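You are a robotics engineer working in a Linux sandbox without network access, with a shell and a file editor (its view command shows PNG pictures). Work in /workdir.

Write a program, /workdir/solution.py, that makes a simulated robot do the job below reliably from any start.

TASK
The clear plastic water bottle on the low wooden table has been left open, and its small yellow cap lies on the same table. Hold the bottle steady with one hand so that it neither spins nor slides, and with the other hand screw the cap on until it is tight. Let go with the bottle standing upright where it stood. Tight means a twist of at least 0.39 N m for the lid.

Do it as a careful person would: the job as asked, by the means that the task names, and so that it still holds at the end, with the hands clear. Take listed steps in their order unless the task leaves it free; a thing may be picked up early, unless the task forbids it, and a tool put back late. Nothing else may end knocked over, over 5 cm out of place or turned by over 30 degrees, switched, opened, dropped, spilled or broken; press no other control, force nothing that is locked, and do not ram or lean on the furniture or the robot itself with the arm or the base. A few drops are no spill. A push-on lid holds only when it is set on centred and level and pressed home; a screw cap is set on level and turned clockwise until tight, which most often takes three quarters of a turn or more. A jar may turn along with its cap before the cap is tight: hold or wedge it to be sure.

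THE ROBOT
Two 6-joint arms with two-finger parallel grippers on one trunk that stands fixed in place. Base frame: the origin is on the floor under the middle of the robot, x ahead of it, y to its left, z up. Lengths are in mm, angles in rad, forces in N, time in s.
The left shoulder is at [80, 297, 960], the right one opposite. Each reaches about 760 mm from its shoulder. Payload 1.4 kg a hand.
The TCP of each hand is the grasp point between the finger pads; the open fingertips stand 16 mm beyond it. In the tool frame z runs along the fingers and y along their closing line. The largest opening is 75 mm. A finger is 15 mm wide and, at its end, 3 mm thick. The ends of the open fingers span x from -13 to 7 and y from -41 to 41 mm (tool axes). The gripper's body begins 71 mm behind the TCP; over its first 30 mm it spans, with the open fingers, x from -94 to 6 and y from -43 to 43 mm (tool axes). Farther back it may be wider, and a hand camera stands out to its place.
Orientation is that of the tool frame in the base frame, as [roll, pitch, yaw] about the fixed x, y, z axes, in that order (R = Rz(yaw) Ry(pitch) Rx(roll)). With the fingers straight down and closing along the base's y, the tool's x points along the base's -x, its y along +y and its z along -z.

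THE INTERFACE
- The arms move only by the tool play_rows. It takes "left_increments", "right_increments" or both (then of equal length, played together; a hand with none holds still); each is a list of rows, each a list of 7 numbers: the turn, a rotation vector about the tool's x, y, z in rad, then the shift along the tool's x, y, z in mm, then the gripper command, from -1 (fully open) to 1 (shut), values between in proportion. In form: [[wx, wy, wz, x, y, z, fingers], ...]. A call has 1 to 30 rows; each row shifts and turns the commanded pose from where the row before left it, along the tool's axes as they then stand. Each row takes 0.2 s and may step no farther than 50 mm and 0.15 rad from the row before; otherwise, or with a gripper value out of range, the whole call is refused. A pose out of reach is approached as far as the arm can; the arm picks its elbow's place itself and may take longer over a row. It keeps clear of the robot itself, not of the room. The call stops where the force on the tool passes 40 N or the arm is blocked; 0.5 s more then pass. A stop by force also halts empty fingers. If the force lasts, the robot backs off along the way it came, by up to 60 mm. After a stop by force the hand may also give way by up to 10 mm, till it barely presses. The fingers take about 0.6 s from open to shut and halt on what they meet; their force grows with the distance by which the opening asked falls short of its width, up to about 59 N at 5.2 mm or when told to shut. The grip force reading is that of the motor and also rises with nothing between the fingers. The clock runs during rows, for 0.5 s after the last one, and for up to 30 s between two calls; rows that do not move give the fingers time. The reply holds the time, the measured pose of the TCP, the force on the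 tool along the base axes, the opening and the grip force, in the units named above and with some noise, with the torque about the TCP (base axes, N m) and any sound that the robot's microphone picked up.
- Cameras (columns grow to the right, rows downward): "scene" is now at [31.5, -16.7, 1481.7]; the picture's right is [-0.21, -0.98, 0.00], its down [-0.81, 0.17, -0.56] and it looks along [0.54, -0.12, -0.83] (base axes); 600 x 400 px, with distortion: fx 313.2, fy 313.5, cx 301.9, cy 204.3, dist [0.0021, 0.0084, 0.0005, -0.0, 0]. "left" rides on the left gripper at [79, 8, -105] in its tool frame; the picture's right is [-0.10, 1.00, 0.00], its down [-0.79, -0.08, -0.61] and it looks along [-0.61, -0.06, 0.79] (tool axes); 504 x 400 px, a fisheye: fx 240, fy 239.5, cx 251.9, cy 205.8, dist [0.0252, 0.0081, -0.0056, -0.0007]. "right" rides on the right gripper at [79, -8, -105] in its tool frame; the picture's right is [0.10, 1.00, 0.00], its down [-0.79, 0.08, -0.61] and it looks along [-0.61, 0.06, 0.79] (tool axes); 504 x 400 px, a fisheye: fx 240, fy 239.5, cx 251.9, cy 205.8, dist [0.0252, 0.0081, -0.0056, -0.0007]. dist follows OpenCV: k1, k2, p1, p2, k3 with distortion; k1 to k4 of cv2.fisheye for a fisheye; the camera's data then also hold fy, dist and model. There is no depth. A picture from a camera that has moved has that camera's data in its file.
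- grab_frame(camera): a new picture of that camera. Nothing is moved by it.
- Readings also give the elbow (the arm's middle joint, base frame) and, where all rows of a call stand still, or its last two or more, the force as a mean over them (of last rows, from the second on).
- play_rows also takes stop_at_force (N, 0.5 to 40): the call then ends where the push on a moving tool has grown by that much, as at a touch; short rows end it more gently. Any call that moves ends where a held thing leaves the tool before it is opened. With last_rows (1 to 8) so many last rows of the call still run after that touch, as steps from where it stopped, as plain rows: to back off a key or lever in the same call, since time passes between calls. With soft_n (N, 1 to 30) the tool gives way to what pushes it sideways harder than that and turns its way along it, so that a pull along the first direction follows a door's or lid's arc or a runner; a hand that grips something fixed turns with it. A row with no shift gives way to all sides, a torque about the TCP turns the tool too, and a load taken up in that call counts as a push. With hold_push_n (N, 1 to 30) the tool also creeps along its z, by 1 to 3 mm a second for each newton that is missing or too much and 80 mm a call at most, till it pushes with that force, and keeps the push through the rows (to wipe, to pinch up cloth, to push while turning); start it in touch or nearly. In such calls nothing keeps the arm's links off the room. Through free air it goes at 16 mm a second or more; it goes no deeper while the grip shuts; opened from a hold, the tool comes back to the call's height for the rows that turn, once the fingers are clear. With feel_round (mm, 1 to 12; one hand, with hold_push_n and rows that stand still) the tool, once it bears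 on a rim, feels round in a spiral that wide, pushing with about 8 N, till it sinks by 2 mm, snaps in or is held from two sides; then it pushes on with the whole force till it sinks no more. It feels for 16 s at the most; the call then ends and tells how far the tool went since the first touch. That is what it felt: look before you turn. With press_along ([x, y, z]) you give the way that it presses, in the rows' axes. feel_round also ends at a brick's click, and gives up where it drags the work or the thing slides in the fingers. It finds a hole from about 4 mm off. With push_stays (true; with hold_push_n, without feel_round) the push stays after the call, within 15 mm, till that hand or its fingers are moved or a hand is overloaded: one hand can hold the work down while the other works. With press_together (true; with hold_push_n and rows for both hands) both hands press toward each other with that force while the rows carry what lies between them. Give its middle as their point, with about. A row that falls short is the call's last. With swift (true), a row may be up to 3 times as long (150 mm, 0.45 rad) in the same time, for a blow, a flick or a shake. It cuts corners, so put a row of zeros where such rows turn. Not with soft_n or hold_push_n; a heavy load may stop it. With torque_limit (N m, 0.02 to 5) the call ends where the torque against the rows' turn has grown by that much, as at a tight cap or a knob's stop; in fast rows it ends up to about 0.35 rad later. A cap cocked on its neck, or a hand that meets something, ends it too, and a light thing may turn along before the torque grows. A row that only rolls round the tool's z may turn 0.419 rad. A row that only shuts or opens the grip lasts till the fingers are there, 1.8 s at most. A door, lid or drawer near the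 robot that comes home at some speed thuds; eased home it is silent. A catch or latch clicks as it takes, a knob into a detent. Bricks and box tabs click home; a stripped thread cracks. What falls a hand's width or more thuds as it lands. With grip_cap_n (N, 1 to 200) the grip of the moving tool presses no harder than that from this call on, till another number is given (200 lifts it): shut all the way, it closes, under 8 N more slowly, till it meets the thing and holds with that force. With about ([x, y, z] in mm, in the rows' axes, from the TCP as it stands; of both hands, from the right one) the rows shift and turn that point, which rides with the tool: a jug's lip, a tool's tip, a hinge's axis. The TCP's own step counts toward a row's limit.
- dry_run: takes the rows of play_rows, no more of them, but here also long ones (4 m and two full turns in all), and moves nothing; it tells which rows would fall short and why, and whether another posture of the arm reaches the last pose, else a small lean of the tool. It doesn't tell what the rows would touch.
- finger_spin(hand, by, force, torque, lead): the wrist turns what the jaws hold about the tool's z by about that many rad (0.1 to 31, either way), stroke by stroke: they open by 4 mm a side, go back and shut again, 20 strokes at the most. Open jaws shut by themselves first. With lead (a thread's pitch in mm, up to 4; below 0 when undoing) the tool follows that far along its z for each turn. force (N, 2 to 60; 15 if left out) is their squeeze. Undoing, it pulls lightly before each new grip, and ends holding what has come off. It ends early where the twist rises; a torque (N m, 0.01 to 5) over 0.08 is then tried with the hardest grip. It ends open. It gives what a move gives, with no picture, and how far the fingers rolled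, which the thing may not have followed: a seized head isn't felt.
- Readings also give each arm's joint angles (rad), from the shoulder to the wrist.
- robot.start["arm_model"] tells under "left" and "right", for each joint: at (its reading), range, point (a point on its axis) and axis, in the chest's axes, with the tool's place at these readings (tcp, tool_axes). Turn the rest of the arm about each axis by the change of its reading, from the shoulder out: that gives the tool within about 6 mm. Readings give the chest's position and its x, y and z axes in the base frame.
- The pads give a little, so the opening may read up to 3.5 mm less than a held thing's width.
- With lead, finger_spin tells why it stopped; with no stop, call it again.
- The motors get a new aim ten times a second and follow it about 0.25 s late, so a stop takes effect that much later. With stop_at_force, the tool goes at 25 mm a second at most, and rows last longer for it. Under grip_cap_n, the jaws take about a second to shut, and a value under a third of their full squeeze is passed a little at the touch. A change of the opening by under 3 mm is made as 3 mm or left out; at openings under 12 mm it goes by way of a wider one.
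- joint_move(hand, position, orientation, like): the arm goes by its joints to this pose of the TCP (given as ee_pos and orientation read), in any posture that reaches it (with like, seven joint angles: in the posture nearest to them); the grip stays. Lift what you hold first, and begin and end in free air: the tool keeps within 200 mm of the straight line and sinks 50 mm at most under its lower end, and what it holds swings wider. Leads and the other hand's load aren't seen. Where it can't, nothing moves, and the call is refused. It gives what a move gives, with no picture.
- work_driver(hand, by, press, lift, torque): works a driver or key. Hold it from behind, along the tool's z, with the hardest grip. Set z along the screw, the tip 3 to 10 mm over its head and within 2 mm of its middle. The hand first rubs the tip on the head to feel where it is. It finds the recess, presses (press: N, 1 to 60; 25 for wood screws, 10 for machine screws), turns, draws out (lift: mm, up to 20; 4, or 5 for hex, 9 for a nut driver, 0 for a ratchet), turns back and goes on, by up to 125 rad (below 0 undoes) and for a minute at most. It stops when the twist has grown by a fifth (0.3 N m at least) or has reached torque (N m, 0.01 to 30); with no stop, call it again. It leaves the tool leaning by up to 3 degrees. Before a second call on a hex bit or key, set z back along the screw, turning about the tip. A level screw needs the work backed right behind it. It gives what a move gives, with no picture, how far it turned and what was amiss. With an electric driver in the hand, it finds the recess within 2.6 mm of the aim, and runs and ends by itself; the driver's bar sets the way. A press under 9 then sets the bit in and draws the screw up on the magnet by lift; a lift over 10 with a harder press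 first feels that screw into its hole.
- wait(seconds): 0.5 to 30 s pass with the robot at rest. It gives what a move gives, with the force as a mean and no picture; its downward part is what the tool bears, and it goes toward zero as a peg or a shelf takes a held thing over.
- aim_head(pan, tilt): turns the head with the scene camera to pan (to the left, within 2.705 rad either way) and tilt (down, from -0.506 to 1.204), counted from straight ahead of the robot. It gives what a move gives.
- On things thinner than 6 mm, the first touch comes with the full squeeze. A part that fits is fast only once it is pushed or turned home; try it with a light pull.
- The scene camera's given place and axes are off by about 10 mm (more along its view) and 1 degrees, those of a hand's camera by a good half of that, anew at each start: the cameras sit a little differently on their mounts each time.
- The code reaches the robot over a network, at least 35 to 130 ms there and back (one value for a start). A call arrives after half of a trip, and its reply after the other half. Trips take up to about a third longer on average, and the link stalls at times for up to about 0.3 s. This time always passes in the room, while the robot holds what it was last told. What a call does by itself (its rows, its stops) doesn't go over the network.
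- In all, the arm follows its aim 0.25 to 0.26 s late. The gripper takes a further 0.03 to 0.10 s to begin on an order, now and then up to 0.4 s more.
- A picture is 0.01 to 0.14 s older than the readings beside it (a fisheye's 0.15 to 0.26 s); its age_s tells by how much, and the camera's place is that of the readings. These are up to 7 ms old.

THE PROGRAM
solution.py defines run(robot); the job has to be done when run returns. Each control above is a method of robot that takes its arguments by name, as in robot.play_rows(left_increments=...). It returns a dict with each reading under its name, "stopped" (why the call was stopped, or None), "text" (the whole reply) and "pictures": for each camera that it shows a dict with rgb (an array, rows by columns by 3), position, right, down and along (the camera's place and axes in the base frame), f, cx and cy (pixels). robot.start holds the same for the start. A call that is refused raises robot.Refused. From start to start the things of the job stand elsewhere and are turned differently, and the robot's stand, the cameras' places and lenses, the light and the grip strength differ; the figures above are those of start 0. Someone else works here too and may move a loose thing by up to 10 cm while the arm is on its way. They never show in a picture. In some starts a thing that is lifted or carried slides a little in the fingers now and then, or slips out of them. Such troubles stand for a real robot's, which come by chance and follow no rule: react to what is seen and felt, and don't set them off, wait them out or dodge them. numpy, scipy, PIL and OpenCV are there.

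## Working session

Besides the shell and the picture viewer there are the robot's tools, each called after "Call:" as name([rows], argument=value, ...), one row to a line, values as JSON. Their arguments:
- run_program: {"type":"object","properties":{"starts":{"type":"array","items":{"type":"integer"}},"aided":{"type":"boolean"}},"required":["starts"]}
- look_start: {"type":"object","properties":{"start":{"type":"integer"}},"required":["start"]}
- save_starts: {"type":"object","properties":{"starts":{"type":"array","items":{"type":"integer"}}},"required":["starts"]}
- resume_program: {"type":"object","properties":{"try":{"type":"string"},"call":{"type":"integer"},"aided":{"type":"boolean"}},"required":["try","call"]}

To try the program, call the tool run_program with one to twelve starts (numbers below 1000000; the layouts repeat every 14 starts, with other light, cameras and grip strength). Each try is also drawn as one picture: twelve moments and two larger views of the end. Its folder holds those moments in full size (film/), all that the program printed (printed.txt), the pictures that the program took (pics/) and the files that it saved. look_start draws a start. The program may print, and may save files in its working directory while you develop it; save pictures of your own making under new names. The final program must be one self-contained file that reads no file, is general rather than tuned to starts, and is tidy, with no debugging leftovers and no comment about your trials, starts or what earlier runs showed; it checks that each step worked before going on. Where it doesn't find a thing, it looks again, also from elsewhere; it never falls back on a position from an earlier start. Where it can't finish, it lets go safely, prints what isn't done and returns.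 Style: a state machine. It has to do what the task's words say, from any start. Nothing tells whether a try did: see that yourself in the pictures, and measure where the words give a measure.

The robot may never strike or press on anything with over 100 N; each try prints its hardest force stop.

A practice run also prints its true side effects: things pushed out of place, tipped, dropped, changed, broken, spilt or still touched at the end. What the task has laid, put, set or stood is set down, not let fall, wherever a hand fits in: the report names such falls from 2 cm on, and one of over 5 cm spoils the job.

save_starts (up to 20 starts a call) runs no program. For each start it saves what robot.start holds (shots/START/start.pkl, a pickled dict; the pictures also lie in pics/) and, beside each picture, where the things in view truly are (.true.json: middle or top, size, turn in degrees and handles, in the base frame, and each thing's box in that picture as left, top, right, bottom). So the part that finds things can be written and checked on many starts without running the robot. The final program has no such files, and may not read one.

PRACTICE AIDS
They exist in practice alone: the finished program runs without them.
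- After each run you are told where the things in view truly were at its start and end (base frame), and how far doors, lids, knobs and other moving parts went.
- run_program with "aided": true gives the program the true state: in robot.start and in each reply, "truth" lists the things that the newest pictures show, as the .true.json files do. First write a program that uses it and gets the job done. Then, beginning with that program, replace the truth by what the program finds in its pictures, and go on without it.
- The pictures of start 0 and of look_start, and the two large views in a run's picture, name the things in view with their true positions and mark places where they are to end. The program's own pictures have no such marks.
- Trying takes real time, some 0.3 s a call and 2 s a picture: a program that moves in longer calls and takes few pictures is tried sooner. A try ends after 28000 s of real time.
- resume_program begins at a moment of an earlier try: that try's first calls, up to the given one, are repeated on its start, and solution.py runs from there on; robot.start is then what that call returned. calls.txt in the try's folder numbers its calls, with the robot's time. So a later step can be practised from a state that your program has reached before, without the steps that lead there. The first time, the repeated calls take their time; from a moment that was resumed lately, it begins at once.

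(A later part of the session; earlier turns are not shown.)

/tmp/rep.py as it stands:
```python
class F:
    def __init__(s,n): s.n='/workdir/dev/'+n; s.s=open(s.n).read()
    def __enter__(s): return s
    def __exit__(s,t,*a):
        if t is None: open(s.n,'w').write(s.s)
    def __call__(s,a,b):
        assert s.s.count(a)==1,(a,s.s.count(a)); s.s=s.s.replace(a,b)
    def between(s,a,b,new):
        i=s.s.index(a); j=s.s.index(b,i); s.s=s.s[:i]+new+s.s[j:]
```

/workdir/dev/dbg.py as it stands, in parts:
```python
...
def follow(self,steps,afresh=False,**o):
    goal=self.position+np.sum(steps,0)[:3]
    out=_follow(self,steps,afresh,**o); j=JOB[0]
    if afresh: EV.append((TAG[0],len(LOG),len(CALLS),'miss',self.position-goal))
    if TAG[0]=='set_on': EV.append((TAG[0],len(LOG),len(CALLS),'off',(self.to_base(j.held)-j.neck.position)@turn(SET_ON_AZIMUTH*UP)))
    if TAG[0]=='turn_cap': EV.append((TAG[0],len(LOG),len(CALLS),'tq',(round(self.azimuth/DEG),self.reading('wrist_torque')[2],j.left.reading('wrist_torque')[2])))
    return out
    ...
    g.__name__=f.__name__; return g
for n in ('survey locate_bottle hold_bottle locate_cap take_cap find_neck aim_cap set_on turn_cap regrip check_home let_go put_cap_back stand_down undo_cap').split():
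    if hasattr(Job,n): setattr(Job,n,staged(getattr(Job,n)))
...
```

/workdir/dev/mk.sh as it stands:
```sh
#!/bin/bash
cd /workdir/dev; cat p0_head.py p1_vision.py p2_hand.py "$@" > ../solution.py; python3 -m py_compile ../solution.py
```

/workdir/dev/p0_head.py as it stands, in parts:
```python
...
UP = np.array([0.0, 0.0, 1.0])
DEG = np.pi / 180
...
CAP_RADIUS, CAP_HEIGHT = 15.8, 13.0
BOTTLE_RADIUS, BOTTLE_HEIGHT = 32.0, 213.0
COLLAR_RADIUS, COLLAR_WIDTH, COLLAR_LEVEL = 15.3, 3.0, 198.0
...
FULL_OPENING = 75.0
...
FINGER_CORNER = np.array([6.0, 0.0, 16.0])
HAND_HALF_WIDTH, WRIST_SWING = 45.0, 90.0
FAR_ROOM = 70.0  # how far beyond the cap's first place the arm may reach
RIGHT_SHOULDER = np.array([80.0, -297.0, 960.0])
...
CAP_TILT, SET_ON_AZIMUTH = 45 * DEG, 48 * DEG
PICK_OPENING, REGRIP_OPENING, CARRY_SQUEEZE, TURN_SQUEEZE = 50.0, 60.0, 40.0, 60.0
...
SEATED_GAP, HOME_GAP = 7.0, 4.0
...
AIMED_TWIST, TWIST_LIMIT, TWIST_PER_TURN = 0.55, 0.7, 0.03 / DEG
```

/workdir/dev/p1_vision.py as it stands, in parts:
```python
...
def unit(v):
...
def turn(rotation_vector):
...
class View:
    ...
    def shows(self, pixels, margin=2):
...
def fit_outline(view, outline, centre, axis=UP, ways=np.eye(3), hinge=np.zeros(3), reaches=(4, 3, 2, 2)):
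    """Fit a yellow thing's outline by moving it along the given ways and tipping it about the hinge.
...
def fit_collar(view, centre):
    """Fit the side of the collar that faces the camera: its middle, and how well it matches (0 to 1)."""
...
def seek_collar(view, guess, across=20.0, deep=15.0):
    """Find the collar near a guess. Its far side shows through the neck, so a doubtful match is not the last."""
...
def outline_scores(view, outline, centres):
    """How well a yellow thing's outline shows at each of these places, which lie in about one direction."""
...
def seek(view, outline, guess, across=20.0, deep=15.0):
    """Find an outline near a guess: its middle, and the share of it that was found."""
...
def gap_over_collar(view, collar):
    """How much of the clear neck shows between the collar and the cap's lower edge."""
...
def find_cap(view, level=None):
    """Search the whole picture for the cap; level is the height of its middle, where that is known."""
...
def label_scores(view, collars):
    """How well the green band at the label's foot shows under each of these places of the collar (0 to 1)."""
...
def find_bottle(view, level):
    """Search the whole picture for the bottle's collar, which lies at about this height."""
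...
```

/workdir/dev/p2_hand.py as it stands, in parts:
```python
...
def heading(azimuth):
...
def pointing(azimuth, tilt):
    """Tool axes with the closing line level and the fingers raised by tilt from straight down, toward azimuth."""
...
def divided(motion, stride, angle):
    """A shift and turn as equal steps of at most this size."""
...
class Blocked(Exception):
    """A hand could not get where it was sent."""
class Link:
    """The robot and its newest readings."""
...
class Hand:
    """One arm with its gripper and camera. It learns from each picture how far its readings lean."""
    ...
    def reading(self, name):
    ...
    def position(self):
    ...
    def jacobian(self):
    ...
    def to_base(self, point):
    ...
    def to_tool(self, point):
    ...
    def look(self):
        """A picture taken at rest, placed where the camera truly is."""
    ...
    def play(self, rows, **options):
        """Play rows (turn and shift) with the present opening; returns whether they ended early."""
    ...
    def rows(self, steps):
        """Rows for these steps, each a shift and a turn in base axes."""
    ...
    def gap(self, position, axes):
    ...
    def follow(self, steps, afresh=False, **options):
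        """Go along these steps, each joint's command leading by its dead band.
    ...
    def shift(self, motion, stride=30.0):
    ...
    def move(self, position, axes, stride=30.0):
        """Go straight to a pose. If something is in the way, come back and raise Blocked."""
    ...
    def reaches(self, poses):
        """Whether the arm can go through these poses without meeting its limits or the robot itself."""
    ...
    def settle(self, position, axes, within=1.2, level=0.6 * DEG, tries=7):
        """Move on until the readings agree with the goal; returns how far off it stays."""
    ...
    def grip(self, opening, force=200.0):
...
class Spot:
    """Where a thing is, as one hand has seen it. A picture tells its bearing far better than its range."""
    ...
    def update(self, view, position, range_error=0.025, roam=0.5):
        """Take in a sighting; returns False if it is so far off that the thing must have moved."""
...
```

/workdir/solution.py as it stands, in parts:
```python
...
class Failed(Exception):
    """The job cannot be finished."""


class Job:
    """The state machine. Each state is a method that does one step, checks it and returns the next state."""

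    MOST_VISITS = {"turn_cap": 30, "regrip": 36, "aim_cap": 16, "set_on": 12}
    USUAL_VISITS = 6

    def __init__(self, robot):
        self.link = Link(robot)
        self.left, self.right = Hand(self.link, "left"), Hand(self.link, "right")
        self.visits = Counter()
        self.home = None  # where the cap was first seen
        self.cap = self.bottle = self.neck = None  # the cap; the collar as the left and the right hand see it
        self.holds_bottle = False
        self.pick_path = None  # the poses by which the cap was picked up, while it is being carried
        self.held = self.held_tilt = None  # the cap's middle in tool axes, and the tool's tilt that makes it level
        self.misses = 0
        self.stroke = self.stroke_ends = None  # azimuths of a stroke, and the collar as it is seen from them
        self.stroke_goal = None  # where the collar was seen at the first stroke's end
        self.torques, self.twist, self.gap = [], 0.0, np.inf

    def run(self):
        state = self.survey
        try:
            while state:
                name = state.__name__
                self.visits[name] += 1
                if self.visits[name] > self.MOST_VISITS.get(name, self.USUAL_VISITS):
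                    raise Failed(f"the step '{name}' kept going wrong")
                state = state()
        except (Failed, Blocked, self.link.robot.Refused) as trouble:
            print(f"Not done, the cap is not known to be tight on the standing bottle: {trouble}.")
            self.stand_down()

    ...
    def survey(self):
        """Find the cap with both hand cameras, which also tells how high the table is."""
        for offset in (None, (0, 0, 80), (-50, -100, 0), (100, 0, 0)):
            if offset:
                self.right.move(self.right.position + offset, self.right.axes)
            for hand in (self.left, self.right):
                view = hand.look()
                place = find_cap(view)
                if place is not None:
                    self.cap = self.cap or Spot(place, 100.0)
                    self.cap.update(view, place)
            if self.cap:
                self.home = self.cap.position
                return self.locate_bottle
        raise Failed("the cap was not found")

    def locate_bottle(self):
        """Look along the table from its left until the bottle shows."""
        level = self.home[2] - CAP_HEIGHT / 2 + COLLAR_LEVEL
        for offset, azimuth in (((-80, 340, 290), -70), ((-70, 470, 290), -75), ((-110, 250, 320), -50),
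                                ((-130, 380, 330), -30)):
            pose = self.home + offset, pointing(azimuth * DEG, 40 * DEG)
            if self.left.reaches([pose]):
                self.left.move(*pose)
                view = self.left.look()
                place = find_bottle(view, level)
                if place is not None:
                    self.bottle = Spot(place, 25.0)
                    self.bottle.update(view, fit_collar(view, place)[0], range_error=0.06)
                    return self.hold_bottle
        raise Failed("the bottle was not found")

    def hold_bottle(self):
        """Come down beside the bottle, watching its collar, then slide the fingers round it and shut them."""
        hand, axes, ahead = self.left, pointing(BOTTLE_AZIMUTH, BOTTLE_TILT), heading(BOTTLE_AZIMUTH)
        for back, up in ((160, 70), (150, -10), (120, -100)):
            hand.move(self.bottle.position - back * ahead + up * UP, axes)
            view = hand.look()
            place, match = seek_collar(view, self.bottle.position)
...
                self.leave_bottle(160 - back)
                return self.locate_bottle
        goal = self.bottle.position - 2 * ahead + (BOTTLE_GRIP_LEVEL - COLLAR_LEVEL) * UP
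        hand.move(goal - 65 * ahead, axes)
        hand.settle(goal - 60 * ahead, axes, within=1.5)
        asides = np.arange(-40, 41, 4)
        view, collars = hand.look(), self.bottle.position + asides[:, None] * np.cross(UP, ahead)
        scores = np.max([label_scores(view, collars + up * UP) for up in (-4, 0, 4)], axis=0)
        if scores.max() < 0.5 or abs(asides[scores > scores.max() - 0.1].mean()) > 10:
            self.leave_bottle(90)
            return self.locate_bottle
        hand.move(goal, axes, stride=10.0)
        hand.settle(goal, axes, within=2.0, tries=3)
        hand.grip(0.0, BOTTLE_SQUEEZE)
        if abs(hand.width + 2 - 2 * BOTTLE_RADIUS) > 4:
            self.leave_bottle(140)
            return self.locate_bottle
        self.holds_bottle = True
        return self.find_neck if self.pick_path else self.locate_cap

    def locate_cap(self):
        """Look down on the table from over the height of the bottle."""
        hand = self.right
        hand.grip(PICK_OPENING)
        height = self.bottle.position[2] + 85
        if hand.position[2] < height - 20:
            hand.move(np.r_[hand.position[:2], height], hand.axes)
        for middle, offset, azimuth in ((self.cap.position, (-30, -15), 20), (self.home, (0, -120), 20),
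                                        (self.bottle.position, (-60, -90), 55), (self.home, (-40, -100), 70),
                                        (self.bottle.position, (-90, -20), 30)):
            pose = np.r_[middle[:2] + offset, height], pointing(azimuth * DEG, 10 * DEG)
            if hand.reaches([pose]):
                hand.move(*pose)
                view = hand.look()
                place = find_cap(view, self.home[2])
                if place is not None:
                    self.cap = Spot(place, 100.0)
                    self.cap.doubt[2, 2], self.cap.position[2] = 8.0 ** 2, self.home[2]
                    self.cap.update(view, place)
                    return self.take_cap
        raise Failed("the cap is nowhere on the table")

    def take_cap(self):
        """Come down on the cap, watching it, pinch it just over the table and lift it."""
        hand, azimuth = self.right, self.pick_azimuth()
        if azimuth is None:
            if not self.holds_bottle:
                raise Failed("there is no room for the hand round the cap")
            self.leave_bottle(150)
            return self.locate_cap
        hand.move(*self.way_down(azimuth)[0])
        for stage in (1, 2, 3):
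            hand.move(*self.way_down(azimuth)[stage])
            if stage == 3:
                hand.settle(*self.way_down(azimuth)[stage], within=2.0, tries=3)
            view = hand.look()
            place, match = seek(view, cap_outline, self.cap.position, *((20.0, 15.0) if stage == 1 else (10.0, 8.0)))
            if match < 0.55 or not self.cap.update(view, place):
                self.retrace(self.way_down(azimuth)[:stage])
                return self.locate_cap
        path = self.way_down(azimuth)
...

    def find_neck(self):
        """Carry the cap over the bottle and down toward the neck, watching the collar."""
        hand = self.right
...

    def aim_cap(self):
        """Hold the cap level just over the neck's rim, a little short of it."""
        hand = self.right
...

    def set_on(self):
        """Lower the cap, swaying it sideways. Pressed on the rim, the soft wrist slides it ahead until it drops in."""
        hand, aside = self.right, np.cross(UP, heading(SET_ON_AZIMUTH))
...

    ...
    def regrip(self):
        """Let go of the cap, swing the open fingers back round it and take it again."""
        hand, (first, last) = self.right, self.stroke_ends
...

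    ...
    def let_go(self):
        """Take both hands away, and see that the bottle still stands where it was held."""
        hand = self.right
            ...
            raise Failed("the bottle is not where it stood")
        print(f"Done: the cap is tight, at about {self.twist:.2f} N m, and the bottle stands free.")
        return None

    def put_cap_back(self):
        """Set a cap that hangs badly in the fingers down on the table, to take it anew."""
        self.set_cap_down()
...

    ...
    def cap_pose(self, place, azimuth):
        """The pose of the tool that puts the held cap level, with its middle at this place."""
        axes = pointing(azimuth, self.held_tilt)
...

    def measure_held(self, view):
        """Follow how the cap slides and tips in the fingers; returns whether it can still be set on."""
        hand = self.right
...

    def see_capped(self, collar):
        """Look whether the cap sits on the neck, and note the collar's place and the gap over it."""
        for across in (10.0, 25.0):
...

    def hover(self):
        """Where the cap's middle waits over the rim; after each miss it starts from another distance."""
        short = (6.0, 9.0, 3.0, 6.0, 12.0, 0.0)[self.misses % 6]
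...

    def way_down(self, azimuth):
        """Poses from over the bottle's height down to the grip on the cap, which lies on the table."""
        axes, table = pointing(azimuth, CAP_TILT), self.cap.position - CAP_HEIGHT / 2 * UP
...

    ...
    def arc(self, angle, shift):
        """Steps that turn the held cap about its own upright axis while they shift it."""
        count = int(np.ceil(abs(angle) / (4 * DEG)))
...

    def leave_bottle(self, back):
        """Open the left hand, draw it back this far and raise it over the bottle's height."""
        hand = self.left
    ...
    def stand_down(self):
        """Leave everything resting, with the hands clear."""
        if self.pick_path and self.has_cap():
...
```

```bash
cd /workdir/dev; cp p3_job.py p3_job_v2.bak; cp p2_hand.py p2_hand_v2.bak; cat > p3_job.py <<'E'


# ---------------------------------------------------------------- the job

class Failed(Exception):
    """The job cannot be finished."""


class Job:
    """The state machine. Each state is a method that does one step, checks it and returns the next state."""

    MOST_VISITS = {"aim_cap": 16, "set_on": 12, "turn_cap": 40, "regrip": 50, "loosen_cap": 20, "check_home": 3}
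    USUAL_VISITS = 8

    def __init__(self, robot):
        self.link = Link(robot)
        self.left, self.right = Hand(self.link, "left"), Hand(self.link, "right")
        self.visits = Counter()
        self.home = None  # where the cap was first seen
        self.cap = self.bottle = self.neck = None  # the cap; the collar as the left and the right hand see it
        self.holds_bottle = False
        self.barred = []  # azimuths from which the hand could not get down to the cap
        self.pick_path = None  # the poses by which the cap was picked up, while it is being carried
        self.held = self.held_tilt = None  # the cap's middle in tool axes, and the tool's tilt that makes it level
        self.misses = 0  # how often the cap did not drop onto the neck
        self.stroke = self.stroke_ends = None  # azimuths of a stroke, and the collar as it is seen from them
        self.stroke_goal = None  # where the collar was seen at the first stroke's end
        self.torques, self.twist, self.turned, self.gap = [], 0.0, 0.0, np.inf

    def run(self):
        state = self.survey
        try:
            while state:
                name = state.__name__
                self.visits[name] += 1
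                if self.visits[name] > self.MOST_VISITS.get(name, self.USUAL_VISITS):
                    raise Failed(f"the step '{name}' kept going wrong")
                state = state()
        except (Failed, Blocked, self.link.robot.Refused, ValueError) as trouble:
            print(f"Not done, the cap is not known to be tight on the standing bottle: {trouble}.")
            self.stand_down()

    # ------------------------------------------------ states

    def survey(self):
        """Find the cap with both hand cameras, which also tells how high the table is."""
        for offset in (None, (0, 0, 80), (-50, -100, 0), (100, 0, 0)):
            if offset:
                self.right.shift(np.r_[offset, 0, 0, 0])
            for hand in (self.left, self.right):
                view = hand.look()
                place = find_cap(view)
                if place is not None:
                    self.cap = self.cap or Spot(place, 100.0)
                    self.cap.update(view, place)
            if self.cap:
                self.home = self.cap.position
                return self.locate_bottle
        raise Failed("the cap was not found")

    def locate_bottle(self):
        """Look along the table from its left until the bottle shows."""
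        level = self.home[2] - CAP_HEIGHT / 2 + COLLAR_LEVEL
        for offset, azimuth in (((-80, 340, 290), -70), ((-70, 470, 290), -75), ((-110, 250, 320), -50),
                                ((-130, 380, 330), -30)):
            pose = self.home + offset, pointing(azimuth * DEG, 40 * DEG)
            if self.left.reaches([pose]):
                self.left.move(*pose)
                view = self.left.look()
                place = find_bottle(view, level)
                if place is not None:
                    self.bottle = Spot(place, 25.0)
                    self.bottle.update(view, fit_collar(view, place)[0], range_error=0.06)
                    return self.hold_bottle
        raise Failed("the bottle was not found")

    def hold_bottle(self):
        """Come down beside the bottle, watching its collar, then slide the fingers round it and shut them."""
        hand, axes, ahead = self.left, pointing(BOTTLE_AZIMUTH, BOTTLE_TILT), heading(BOTTLE_AZIMUTH)
        for back, up in ((160, 70), (150, -10), (120, -100)):
            hand.move(self.bottle.position - back * ahead + up * UP, axes)
            view = hand.look()
            place, match = seek_collar(view, self.bottle.position)
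            if match < 0.85 or not self.bottle.update(view, place, range_error=0.06):
                self.leave_bottle(160 - back)
                return self.locate_bottle
        goal = self.bottle.position - 2 * ahead + (BOTTLE_GRIP_LEVEL - COLLAR_LEVEL) * UP
        hand.move(goal - 65 * ahead, axes)
        hand.settle(goal - 60 * ahead, axes, within=1.5)
        asides = np.arange(-40, 41, 4)
        view, collars = hand.look(), self.bottle.position + asides[:, None] * np.cross(UP, ahead)
        scores = np.max([label_scores(view, collars + up * UP) for up in (-4, 0, 4)], axis=0)
        if scores.max() < 0.5 or abs(asides[scores > scores.max() - 0.1].mean()) > 10:
            self.leave_bottle(90)
            return self.locate_bottle
        hand.move(goal, axes, stride=10.0)
        hand.settle(goal, axes, within=2.0, tries=3)
        hand.grip(0.0, BOTTLE_SQUEEZE)
        if not self.has_bottle():
            self.leave_bottle(140)
            return self.locate_bottle
        self.holds_bottle = True
        return self.find_neck if self.pick_path else self.locate_cap

    def locate_cap(self):
        """Look down on the table from over the height of the bottle."""
        hand, height = self.right, self.bottle.position[2] + 85
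        hand.release(PICK_OPENING)
        self.raise_right(height)
        for middle, offset, azimuth in ((self.cap.position, (-30, -15), 20), (self.home, (0, -120), 20),
                                        (self.bottle.position, (-60, -90), 55), (self.home, (-40, -100), 70),
                                        (self.bottle.position, (-90, -20), 30)):
            pose = np.r_[middle[:2] + offset, height], pointing(azimuth * DEG, 10 * DEG)
            if hand.reaches([pose]):
                hand.move(*pose)
                view = hand.look()
                place = find_cap(view, self.home[2])
                if place is not None:
                    self.cap = Spot(place, 100.0)
                    self.cap.doubt[2, 2], self.cap.position[2] = 8.0 ** 2, self.home[2]
                    self.cap.update(view, place)
                    return self.take_cap
        return self.make_room("the cap is nowhere on the table")

    def take_cap(self):
        """Come down on the cap, watching it, pinch it just over the table and lift it."""
        hand, azimuth, passed = self.right, self.pick_azimuth(), []
        if azimuth is None:
            return self.make_room("there is no room for the hand round the cap")
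        try:
            for stage, search in enumerate((None, 20.0, 10.0, 10.0)):
                pose = self.way_down(azimuth)[stage]
                hand.move(*pose)
                passed.append(pose)
                if stage == 3:
                    hand.settle(*pose, within=2.0, tries=3)
                if search:
                    view = hand.look()
                    place, match = seek(view, cap_outline, self.cap.position, search, 0.8 * search)
                    if match < 0.55 or not self.cap.update(view, place):
                        self.retrace(passed[:-1])
                        return self.locate_cap
            pose = self.way_down(azimuth)[-1]
            if hand.settle(*pose, within=1.5, tries=3) > 6:
                raise Blocked("the right hand could not get down to the cap")
        except Blocked:
            self.barred.append(azimuth)
            self.retrace(passed)
            return self.locate_cap
        hand.grip(0.0, CARRY_SQUEEZE)
        self.held, self.held_tilt = hand.to_tool(self.cap.position) * [1, 0, 1], CAP_TILT
        if not self.has_cap():
            hand.grip(PICK_OPENING)
        self.retrace(passed)
        if not self.has_cap():
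            return self.locate_cap
        self.pick_path, self.misses = [*passed, pose], 0
        return self.find_neck if self.holds_bottle else self.locate_bottle

    def find_neck(self):
        """Carry the cap over the bottle and down toward the neck, watching the collar."""
        hand = self.right
        self.neck = Spot(self.bottle.position, 20.0)
        azimuth = SET_ON_AZIMUTH + (0, 10, -8)[(self.visits["find_neck"] - 1) % 3] * DEG
        for height, search in ((58, 32.0), (38, 12.0)):
            hand.shift(hand.gap(*self.cap_pose(self.neck.position + height * UP, azimuth)), stride=15.0)
            if not self.has_cap():
                return self.locate_cap
            view = hand.look()
            place, match = seek_collar(view, self.neck.position, across=search)
            if match < 0.75 or not self.neck.update(view, place):
                return self.find_neck
        self.stroke = self.plan_stroke()
        return self.aim_cap

    def aim_cap(self):
        """Hold the cap level just over the neck's rim, a little short of it."""
        hand = self.right
        for _ in range(2):
            hand.settle(*self.cap_pose(self.hover(), SET_ON_AZIMUTH), within=1.5, tries=4)
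            if not self.has_cap():
                return self.locate_cap
            view = hand.look()
            place, match = seek_collar(view, self.neck.position, across=5.0, deep=4.0)
            if match < 0.7 or not self.neck.update(view, place):
                return self.find_neck
            if not self.measure_held(view):
                return self.put_cap_back
        return self.set_on

    def set_on(self):
        """Lower the cap, swaying it sideways. Pressed on the rim, the soft wrist slides it ahead until it drops in."""
        hand, ahead = self.right, heading(SET_ON_AZIMUTH)
        aside, sways = np.cross(UP, ahead), np.diff(DEG * np.sin(np.arange(13) * np.pi / 3))
        hand.settle(*self.cap_pose(self.hover(), SET_ON_AZIMUTH), within=1.5, tries=3)
        for _ in range(10):
            off = hand.to_base(self.held) - self.neck.position
            sunk = off[2] < SEATED_LEVEL
            if not sunk and off @ ahead > 5:
                break
            descent = np.r_[-3 * UP - np.clip(off @ aside, -1.5, 1.5) * aside, 0, 0, 0] / len(sways)
            ended = hand.follow([descent + sway * hand.jacobian[:, 5] * (not sunk) for sway in sways])
            if ended or sunk or not self.has_cap():
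                break
        if not self.has_cap():
            return self.locate_cap
        view = hand.look()
        place, match = seek_collar(view, self.neck.position, across=6.0, deep=4.0)
        self.gap = gap_over_collar(view, place)
        if match > 0.6 and self.gap < SEATED_GAP:
            self.stroke_ends = [Spot(self.neck.position, 3.0), Spot(self.neck.position, 3.0)]
            self.pick_path, self.stroke_goal, self.torques, self.twist, self.turned = None, None, [], 0.0, 0.0
            return self.turn_cap
        self.misses += 1
        hand.shift(np.r_[20 * UP, 0, 0, 0], stride=5.0)
        return self.put_cap_back if self.misses == len(HOVER_SHORT) else self.aim_cap

    def turn_cap(self):
        """One clockwise stroke, in pieces that get shorter as the twist grows. It steers the neck back upright."""
        hand = self.right
        if not self.has_bottle():
            raise Failed("the bottle has left the left hand")
        goal = hand.to_base(self.held) - 2 * UP
        if self.stroke_goal is None:
            goal[:2] = self.neck.position[:2]
        else:
            goal[:2] += np.clip(self.stroke_goal - self.stroke_ends[0].position, -10, 10)[:2]
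        left_over, afresh = hand.azimuth - self.stroke[1], self.twist < 0.15
        while left_over > 0.5 * DEG:
            longest = np.clip((AIMED_TWIST + 0.05 - self.twist) / TWIST_PER_TURN, 4 * DEG, 18 * DEG)
            share = 1 / np.ceil(left_over / longest)
            steps = self.arc(-share * left_over, share * (goal - hand.to_base(self.held)))
            before = hand.azimuth
            hand.follow(steps, afresh, torque_limit=TWIST_LIMIT)
            self.turned += before - hand.azimuth
            left_over, afresh = (1 - share) * left_over, False
            if not self.has_cap():
                break
            self.torques.append([hand.reading("wrist_torque")[2], -self.left.reading("wrist_torque")[2]])
            friction = np.clip(np.median(self.torques[:7], axis=0), -0.25, 0.25)
            self.twist = np.mean(self.torques[-1] - friction)
            if self.twist > AIMED_TWIST:
                return self.check_home
        return self.regrip

    def regrip(self):
        """Let go of the cap, swing the open fingers back round it and take it again."""
        hand, last = self.right, self.stroke_ends[1]
        hand.release(REGRIP_OPENING)
        seen = hand.azimuth < np.mean(self.stroke) and self.see_capped(last)
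        if seen and self.stroke_goal is None:
            self.stroke_goal = last.position
        if not self.swing_to(0) and not seen:
            return self.locate_cap
        return self.turn_cap if self.shut_on_cap(0) else self.regrip

    def check_home(self):
        """A cap that is tight has also come down to the collar; one that jams sooner is cocked."""
        self.right.release(REGRIP_OPENING)
        self.neck = Spot(self.neck.position, 5.0)
        if not self.see_capped(self.neck):
            return self.regrip
        return self.let_go if self.gap < HOME_GAP and self.turned > np.pi else self.loosen_cap

    def loosen_cap(self):
        """One stroke back, until the cap is off its thread and can settle level."""
        hand = self.right
        if not self.swing_to(1):
            return self.regrip
        if self.shut_on_cap(1):
            before = hand.azimuth
            hand.follow(self.arc(self.stroke[0] - before, np.zeros(3)), afresh=True, torque_limit=1.5 * TWIST_LIMIT)
            self.turned -= hand.azimuth - before
        hand.release(REGRIP_OPENING)
        if self.turned > -20 * DEG:
            return self.loosen_cap
        self.twist = self.turned = 0.0
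        return self.regrip

    def let_go(self):
        """Take both hands away, and see that the bottle still stands where it was held."""
        hand, held_at = self.right, self.neck.position
        hand.shift(hand.gap(*self.cap_pose(held_at + 45 * UP, np.mean(self.stroke))), stride=5.0)
        self.leave_bottle(110)
        stands = self.see_capped(self.neck) and np.linalg.norm(self.neck.position - held_at) < 25
        self.raise_right(held_at[2] + 130)
        if not stands:
            raise Failed("the bottle is not seen where it stood")
        print(f"Done: the cap is tight, at about {self.twist:.2f} N m, and the bottle stands free.")
        return None

    def put_cap_back(self):
        """Set a cap that hangs badly in the fingers down on the table, to take it anew."""
        self.set_cap_down()
        return self.locate_cap

    # ------------------------------------------------ checks and plans

    def has_bottle(self):
        return abs(self.left.width + 2 - 2 * BOTTLE_RADIUS) < 4

    def has_cap(self):
        if self.right.opening == 0 and abs(self.right.width + 1 - 2 * CAP_RADIUS) < 3:
            return True
        self.pick_path = None
        return False

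    def measure_held(self, view):
        """Follow how the cap slides and tips in the fingers; returns whether it can still be set on."""
        hand = self.right
        axis = hand.axes @ pointing(0.0, self.held_tilt)[2]
        trials = hand.to_base(self.held) + np.arange(-9, 5.1, 0.5)[:, None] * UP
        guess = trials[outline_scores(view, skirt_outline, trials).argmax()]
        place, axis, match = fit_outline(view, skirt_outline, guess, axis, ways=UP[None], hinge=hand.axes[:, 1])
        if match < 0.5:
            return False
        self.held = hand.to_tool(place)
        across, _, along = -axis @ hand.axes
        if abs(np.arctan2(across, along) - self.held_tilt) > 6 * DEG:
            self.held_tilt = np.arctan2(across, along)
        return abs(self.held_tilt - CAP_TILT) < 12 * DEG

    def see_capped(self, collar):
        """Look whether the cap sits on the neck, and note the collar's place and the gap over it."""
        for across in (10.0, 25.0):
            view = self.right.look()
            place, match = seek(view, capped_outline, collar.position, across, 0.7 * across)
            if match > 0.55:
                collar.update(view, place, range_error=0.035, roam=1.5)
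                self.gap = min(gap_over_collar(view, place), SEATED_GAP)
                return True
        return False

    def cap_pose(self, place, azimuth):
        """The pose of the tool that puts the held cap level, with its middle at this place."""
        axes = pointing(azimuth, self.held_tilt)
        return place - axes @ self.held, axes

    def hover(self):
        """Where the cap's middle waits over the rim; after each miss it starts from another distance."""
        return self.neck.position + HOVER_LEVEL * UP - HOVER_SHORT[self.misses] * heading(SET_ON_AZIMUTH)

    def way_down(self, azimuth):
        """Poses from over the bottle's height down to the grip on the cap, which lies on the table."""
        axes, table = pointing(azimuth, CAP_TILT), self.cap.position - CAP_HEIGHT / 2 * UP
        stages = ((45, BOTTLE_HEIGHT + 50), (45, 115), (25, 55), (0, 18), (0, 4))
        return [(table - back * heading(azimuth) + up * UP - axes @ FINGER_CORNER, axes) for back, up in stages]

    def pick_azimuth(self):
        """The heading for taking the cap that leaves most room round the hand and its wrist, or None."""
        discs = [(self.bottle.position, BOTTLE_RADIUS)]
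        if self.holds_bottle:
            discs += [(self.bottle.position - back * heading(BOTTLE_AZIMUTH), HAND_HALF_WIDTH)
                      for back in (50, 100, 150, 200)]

        def room(azimuth):
            gaps = [self.home[0] + FAR_ROOM - self.cap.position[0] - WRIST_SWING * (1 - np.cos(azimuth))]
            for centre, radius in discs:
                along, across, _ = (centre - self.cap.position) @ turn(azimuth * UP)
                gaps.append(np.hypot(max(along - 16, -220 - along, 0), max(abs(across) - HAND_HALF_WIDTH, 0)) - radius)
            return min(gaps)

        azimuths = [a for a in np.arange(-60, 91, 10) * DEG if room(a) > 5 and a not in self.barred]
        azimuths.sort(key=lambda a: 0.2 * abs(a / DEG - 20) - min(room(a), 25))
        return next((a for a in azimuths if self.right.reaches(self.way_down(a))), None)

    def plan_stroke(self):
        """The azimuths between which the right hand can turn the cap, with reach to spare and clear of the left."""
        place = self.neck.position + 6 * UP

        def free(azimuth, spare):
            return self.right.reaches([self.cap_pose(at, azimuth * DEG) for at in (place, place + spare)])

        first = next((a for a in (80, 72, 66, 60) if free(a + 2, 8 * unit(place - RIGHT_SHOULDER))), 55)
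        last = next((a for a in (20, 25, 30, 35, 40) if free(a - 3, np.array([-4, 8, 8]))), 45)
        return first * DEG, last * DEG

    def arc(self, angle, shift):
        """Steps that turn the held cap about its own upright axis while they shift it."""
        count = max(int(np.ceil(abs(angle) / (4 * DEG))), 2)
        arm = self.right.position - self.right.to_base(self.held)
        arms = turn(np.linspace(0, angle, count + 1)[:, None] * UP) @ arm
        return [np.r_[step + shift / count, angle / count * UP] for step in np.diff(arms, axis=0)]

    # ------------------------------------------------ motions

    def grip_pose(self, end):
        """The pose that takes the cap on the neck at this end of the stroke, with the fingers clear of the collar."""
        axes = pointing(self.stroke[end], CAP_TILT)
        return self.stroke_ends[end].position + (COLLAR_WIDTH / 2 + self.gap + 3) * UP - axes @ FINGER_CORNER, axes

    def swing_to(self, end):
        """Swing the open fingers round the cap to this end of the stroke; returns whether the cap shows there."""
        self.right.shift(self.right.gap(*self.grip_pose(end)))
        return self.see_capped(self.stroke_ends[end])

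    def shut_on_cap(self, end):
        hand, pose = self.right, self.grip_pose(end)
        if hand.settle(*pose, within=2.0, level=DEG, tries=5) > 4:
            return False
        hand.grip(0.0, TURN_SQUEEZE)
        middle = self.stroke_ends[end].position + (COLLAR_WIDTH / 2 + self.gap + CAP_HEIGHT / 2) * UP
        self.held = hand.to_tool(middle) * [1, 0, 1]
        return self.has_cap()

    def retrace(self, path):
        for pose in reversed(path):
            self.right.shift(self.right.gap(*pose), stride=15.0)

    def raise_right(self, height):
        if self.right.position[2] < height - 20:
            self.right.shift(np.r_[0, 0, height - self.right.position[2], 0, 0, 0])

    def leave_bottle(self, back):
        """Open the left hand, draw it back this far and raise it over the bottle's height."""
        hand = self.left
        hand.release(FULL_OPENING)
        self.holds_bottle = False
        hand.shift(np.r_[-back * heading(BOTTLE_AZIMUTH), 0, 0, 0], stride=15.0)
        hand.shift(np.r_[0, 0, self.bottle.position[2] + 80 - hand.position[2], 0, 0, 0])

    def make_room(self, trouble):
        """Take the left hand out of the way and look for the cap again; if it is away already, give up."""
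        if not self.holds_bottle:
            raise Failed(trouble)
        self.leave_bottle(150)
        return self.locate_cap

    def set_cap_down(self):
        path, self.pick_path = self.pick_path, None
        self.raise_right(self.bottle.position[2] + 90)
        self.retrace(path[::-1])
        self.right.release(PICK_OPENING)
        self.retrace(path[:-1])

    def stand_down(self):
        """Leave everything resting, with the hands clear."""
        if self.pick_path and self.has_cap():
            self.set_cap_down()
        self.right.release(REGRIP_OPENING)
        if self.bottle:
            self.leave_bottle(110 if self.left.position[2] < self.bottle.position[2] else 0)
            self.raise_right(self.bottle.position[2] + 130)


def run(robot):
    Job(robot).run()
E
python3 - <<'E'
import sys; sys.path.insert(0,'/tmp')
from rep import F
with F('p2_hand.py') as r:
    r("self.aim, self.slack = (self.position, self.read_axes), np.zeros(7)","self.aim, self.aim_known, self.slack = (self.position, self.read_axes), True, np.zeros(7)")
    r("                self.aim = self.position, self.read_axes\n","                self.aim, self.aim_known = (self.position, self.read_axes), bool(reply[\"stopped\"])\n")
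    r('''        stuck = np.abs(''','''        if not (self.aim_known or ended) and afresh and len(steps) > 2:
            lead = jacobian @ slack
            self.aim, self.aim_known = (self.position + lead[:3], turn(lead[3:]) @ self.read_axes), True
        stuck = np.abs(''')
    r('''        self.play(np.zeros((4, 6)), grip_cap_n=force)
''','''        for _ in range(3):
            if not self.play(np.zeros((4, 6)), grip_cap_n=force):
                break

    def release(self, opening):
        """Stop pushing on what is held, then open."""
        if self.opening == 0:
            self.play(self.rows(divided(-self.lag, 10.0, 0.05)))
            self.slack = np.zeros(7)
        if self.opening != opening:
            self.grip(opening)
''')
with F('p0_head.py') as r:
    r("SEATED_GAP, HOME_GAP = 7.0, 4.0","SEATED_GAP, HOME_GAP = 7.0, 4.5")
    r("SEATED_LEVEL = 15.5  # the cap's middle over the collar's, once it has dropped off the rim\n","""# The cap's middle over the collar's: while it waits over the rim, and once it has dropped onto the thread.
HOVER_LEVEL, SEATED_LEVEL = 23.0, 15.5
HOVER_SHORT = (6.0, 9.0, 3.0, 6.0, 12.0, 0.0)  # how far short of the neck it comes down, at each attempt
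""")
with F('dbg.py') as r:
    r("stand_down undo_cap","stand_down loosen_cap")
    r("twist=round(","turned=round(self.turned/DEG),twist=round(")
E
./mk.sh p3_job.py dbg.py
```

```text
(no output)
```

Call:
run_program(starts=[2005,2011,2016,2007,3015,3022], aided=true)

```text
start 2005: the program ran to its end; ended at 263 s after 214 calls; force stops 0; side effects: none; picture: runs/020_start2005/film.png
truly, at the start (base frame, mm): water bottle middle [491.0, 176.0, 556.0], turned 158.0 degrees; lid middle [490.0, -70.0, 456.0], turned 180.0 degrees; storage bin lid middle [772.0, -35.0, 645.0], turned 180.0 degrees
truly, at the end (base frame, mm): water bottle middle [489.0, 181.0, 556.0], turned 157.0 degrees; lid middle [489.0, 181.0, 660.0], turned -62.0 degrees; paper bundle middle [774.0, 88.0, 566.0], turned -88.0 degrees; storage bin lid middle [772.0, -35.0, 645.0], turned 180.0 degrees; paper bundle middle [771.0, 88.0, 546.0], turned -90.0 degrees; paper bundle middle [770.0, 86.0, 525.0], turned -90.0 degrees; paper bundle middle [775.0, 89.0, 506.0], turned -90.0 degrees; paper bundle middle [772.0, 89.0, 485.0], turned -90.0 degrees; paper bundle middle [773.0, 87.0, 463.0], turned -89.0 degrees; storage bin middle [772.0, -35.0, 550.0], turned 180.0 degrees
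Done: the cap is tight, at about 0.66 N m, and the bottle stands free.
.. S T T T T regrip T regrip regrip T T turn_cap check_home let_go

start 2011: the program ran to its end; ended at 225 s after 178 calls; force stops 0; side effects: none; picture: runs/020_start2011/film.png
truly, at the start (base frame, mm): water bottle middle [483.0, 121.0, 556.0], turned 49.0 degrees; lid middle [490.0, -120.0, 456.0], turned 180.0 degrees; storage bin lid middle [772.0, -85.0, 645.0], turned 180.0 degrees
truly, at the end (base frame, mm): water bottle middle [488.0, 119.0, 556.0], turned 48.0 degrees; lid middle [488.0, 119.0, 660.0], turned -54.0 degrees; paper bundle middle [774.0, 38.0, 566.0], turned -88.0 degrees; paper bundle middle [771.0, 38.0, 546.0], turned -90.0 degrees; storage bin lid middle [772.0, -85.0, 645.0], turned 180.0 degrees; paper bundle middle [770.0, 36.0, 525.0], turned -90.0 degrees; paper bundle middle [775.0, 39.0, 506.0], turned -90.0 degrees; paper bundle middle [772.0, 39.0, 485.0], turned -90.0 degrees; paper bundle middle [773.0, 37.0, 463.0], turned -89.0 degrees; storage bin middle [772.0, -85.0, 550.0], turned 180.0 degrees
Done: the cap is tight, at about 0.57 N m, and the bottle stands free.
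.. S S T T T T T turn_cap check_home let_go

start 2016: the program ran to its end; ended at 191 s after 156 calls; force stops 0; side effects: none; picture: runs/020_start2016/film.png
truly, at the start (base frame, mm): water bottle middle [477.0, 97.0, 556.0], turned -153.0 degrees; lid middle [490.0, -70.0, 456.0], turned 180.0 degrees; storage bin lid middle [772.0, -35.0, 645.0], turned 180.0 degrees
truly, at the end (base frame, mm): water bottle middle [480.0, 96.0, 556.0], turned -150.0 degrees; lid middle [480.0, 96.0, 660.0], turned -54.0 degrees; storage bin lid middle [772.0, -35.0, 645.0], turned 180.0 degrees; paper bundle middle [774.0, 88.0, 566.0], turned -88.0 degrees; paper bundle middle [771.0, 88.0, 546.0], turned -90.0 degrees; paper bundle middle [770.0, 86.0, 525.0], turned -90.0 degrees; paper bundle middle [775.0, 89.0, 506.0], turned -90.0 degrees; storage bin middle [772.0, -35.0, 550.0], turned 180.0 degrees; paper bundle middle [772.0, 89.0, 485.0], turned -90.0 degrees; paper bundle middle [773.0, 87.0, 463.0], turned -89.0 degrees; paper bundle middle [773.0, -157.0, 564.0], turned -88.0 degrees
Done: the cap is tight, at about 0.64 N m, and the bottle stands free.
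.. S T T T T T turn_cap check_home let_go

start 2007: the program ran to its end; ended at 186 s after 142 calls; force stops 0; side effects: none; picture: runs/020_start2007/film.png
truly, at the start (base frame, mm): water bottle middle [450.0, 32.0, 556.0], turned -90.0 degrees
truly, at the end (base frame, mm): water bottle middle [453.0, 32.0, 556.0], turned -88.0 degrees; lid middle [453.0, 32.0, 660.0], turned -52.0 degrees; storage bin lid middle [772.0, -35.0, 645.0], turned -180.0 degrees; paper bundle middle [774.0, 88.0, 566.0], turned -88.0 degrees; paper bundle middle [771.0, 88.0, 546.0], turned -90.0 degrees; paper bundle middle [770.0, 87.0, 525.0], turned -90.0 degrees; storage bin middle [772.0, -35.0, 550.0], turned -180.0 degrees; paper bundle middle [775.0, 89.0, 506.0], turned -90.0 degrees; paper bundle middle [773.0, -156.0, 564.0], turned -88.0 degrees; paper bundle middle [772.0, 89.0, 485.0], turned -90.0 degrees; paper bundle middle [773.0, -155.0, 540.0], turned -89.0 degrees
Done: the cap is tight, at about 0.65 N m, and the bottle stands free.
.. S T T T T turn_cap check_home let_go

start 3015: the program ran to its end; ended at 179 s after 139 calls; force stops 0; side effects: none; picture: runs/020_start3015/film.png
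truly, at the start (base frame, mm): water bottle middle [450.0, 32.0, 556.0], turned -91.0 degrees; lid middle [490.0, -70.0, 456.0], turned 180.0 degrees; printer front door middle [461.0, -505.0, 598.0], turned to -0.0 degrees (shut 0.0, open 88.0)
truly, at the end (base frame, mm): water bottle middle [454.0, 31.0, 556.0], turned -89.0 degrees; lid middle [454.0, 31.0, 660.0], turned -54.0 degrees; storage bin lid middle [772.0, -35.0, 645.0], turned 180.0 degrees; paper bundle middle [774.0, 88.0, 566.0], turned -88.0 degrees; paper bundle middle [771.0, 88.0, 546.0], turned -90.0 degrees; paper bundle middle [770.0, 86.0, 525.0], turned -90.0 degrees; storage bin middle [772.0, -35.0, 550.0], turned 180.0 degrees; paper bundle middle [775.0, 89.0, 506.0], turned -90.0 degrees; paper bundle middle [773.0, -157.0, 564.0], turned -88.0 degrees; paper bundle middle [772.0, 89.0, 485.0], turned -90.0 degrees; paper bundle middle [773.0, -155.0, 540.0], turned -89.0 degrees
truly, parts that move: printer front door turns from 0 (shut) to 88 (open) degrees: -0 at the start, -0 to -0 on the way, -0 at the end
Done: the cap is tight, at about 0.61 N m, and the bottle stands free.
.. S T T T T turn_cap check_home let_go

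start 3022: the program ran to its end; ended at 210 s after 176 calls; force stops 0; side effects: none; picture: runs/020_start3022/film.png
truly, at the start (base frame, mm): water bottle middle [447.0, 155.0, 556.0], turned -126.0 degrees; lid middle [440.0, -70.0, 456.0], turned 180.0 degrees; storage bin lid middle [722.0, -35.0, 645.0], turned 180.0 degrees
truly, at the end (base frame, mm): water bottle middle [446.0, 152.0, 556.0], turned -125.0 degrees; lid middle [446.0, 152.0, 660.0], turned -54.0 degrees; paper bundle middle [724.0, 88.0, 566.0], turned -88.0 degrees; storage bin lid middle [722.0, -35.0, 645.0], turned 180.0 degrees; paper bundle middle [721.0, 88.0, 546.0], turned -90.0 degrees; paper bundle middle [720.0, 86.0, 525.0], turned -90.0 degrees; paper bundle middle [725.0, 89.0, 506.0], turned -90.0 degrees; paper bundle middle [722.0, 89.0, 485.0], turned -90.0 degrees; storage bin middle [722.0, -35.0, 550.0], turned 180.0 degrees; paper bundle middle [723.0, 87.0, 463.0], turned -89.0 degrees
Done: the cap is tight, at about 0.59 N m, and the bottle stands free.
.. S T T T T T T T T turn_cap check_home let_go
```

```bash
cd /workdir/dev; ls; cat mk.sh; wc -l p0_head.py p1_vision.py p2_hand.py p3_job.py dbg.py; cat p0_head.py
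```

```text
core0.py
dbg.py
e1.py
e10.py
e11.py
e12.py
e13.py
e14.py
e15.py
e16.py
e17.py
e18.py
e19.py
e2.py
e20.py
e3.py
e4.py
e5.py
e6.py
e7.py
e8.py
e9.py
fing.py
fing2.py
kin.py
lib.py
manh.py
mk.sh
off.py
p0_head.py
p1_vision.py
p2_hand.py
p2_hand_v1.bak
p2_hand_v2.bak
p3_job.py
p3_job_v1.bak
p3_job_v2.bak
x1.py
x2.py
x3.py
x4.py
x5.py
x6.py
x7.py
x8.py
#!/bin/bash
cd /workdir/dev; cat p0_head.py p1_vision.py p2_hand.py "$@" > ../solution.py; python3 -m py_compile ../solution.py
   46 p0_head.py
  389 p1_vision.py
  248 p2_hand.py
  447 p3_job.py
   67 dbg.py
 1197 total
"""Screw the yellow cap onto the open water bottle.

Lengths are in mm, angles in rad, and poses in the base frame unless a name says otherwise.
"""
import copy
from collections import Counter
from functools import cached_property

import cv2
import numpy as np
from scipy import ndimage
from scipy.optimize import least_squares
from scipy.spatial.transform import Rotation

UP = np.array([0.0, 0.0, 1.0])
DEG = np.pi / 180

# The things of the job; heights count from the bottle's foot.
CAP_RADIUS, CAP_HEIGHT = 15.8, 13.0
BOTTLE_RADIUS, BOTTLE_HEIGHT = 32.0, 213.0
COLLAR_RADIUS, COLLAR_WIDTH, COLLAR_LEVEL = 15.3, 3.0, 198.0
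LABEL_BAND_LEVEL = 63.0

# The hand, in tool axes; a finger's y counts outward from its pad.
FULL_OPENING = 75.0
FINGER_OUTLINE = np.array([[6, 6.7, -8], [6, 2.6, 15], [6, 1.8, 16], [4, 0, 16], [-6, 0, 14], [-20.5, 0, -4]])
FINGER_SAMPLES = (10, 1, 2, 2, 10)


FINGER_CORNER = np.array([6.0, 0.0, 16.0])
HAND_HALF_WIDTH, WRIST_SWING = 45.0, 90.0
FAR_ROOM = 70.0  # how far beyond the cap's first place the arm may reach
RIGHT_SHOULDER = np.array([80.0, -297.0, 960.0])

# The left hand takes the bottle from the side, low down; the right hand leans so that its camera looks level.
BOTTLE_AZIMUTH, BOTTLE_TILT, BOTTLE_GRIP_LEVEL, BOTTLE_SQUEEZE = -68 * DEG, 65 * DEG, 70.0, 55.0
CAP_TILT, SET_ON_AZIMUTH = 45 * DEG, 48 * DEG
PICK_OPENING, REGRIP_OPENING, CARRY_SQUEEZE, TURN_SQUEEZE = 50.0, 60.0, 40.0, 60.0

# Bare neck between collar and cap: the most that shows under a seated cap, and under one that is screwed home.
SEATED_GAP, HOME_GAP = 7.0, 4.5
# The cap's middle over the collar's: while it waits over the rim, and once it has dropped onto the thread.
HOVER_LEVEL, SEATED_LEVEL = 23.0, 15.5
HOVER_SHORT = (6.0, 9.0, 3.0, 6.0, 12.0, 0.0)  # how far short of the neck it comes down, at each attempt
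# Twists in N m: the cap is tight from 0.39 on, and the readings are coarse.
AIMED_TWIST, TWIST_LIMIT, TWIST_PER_TURN = 0.55, 0.7, 0.03 / DEG
```

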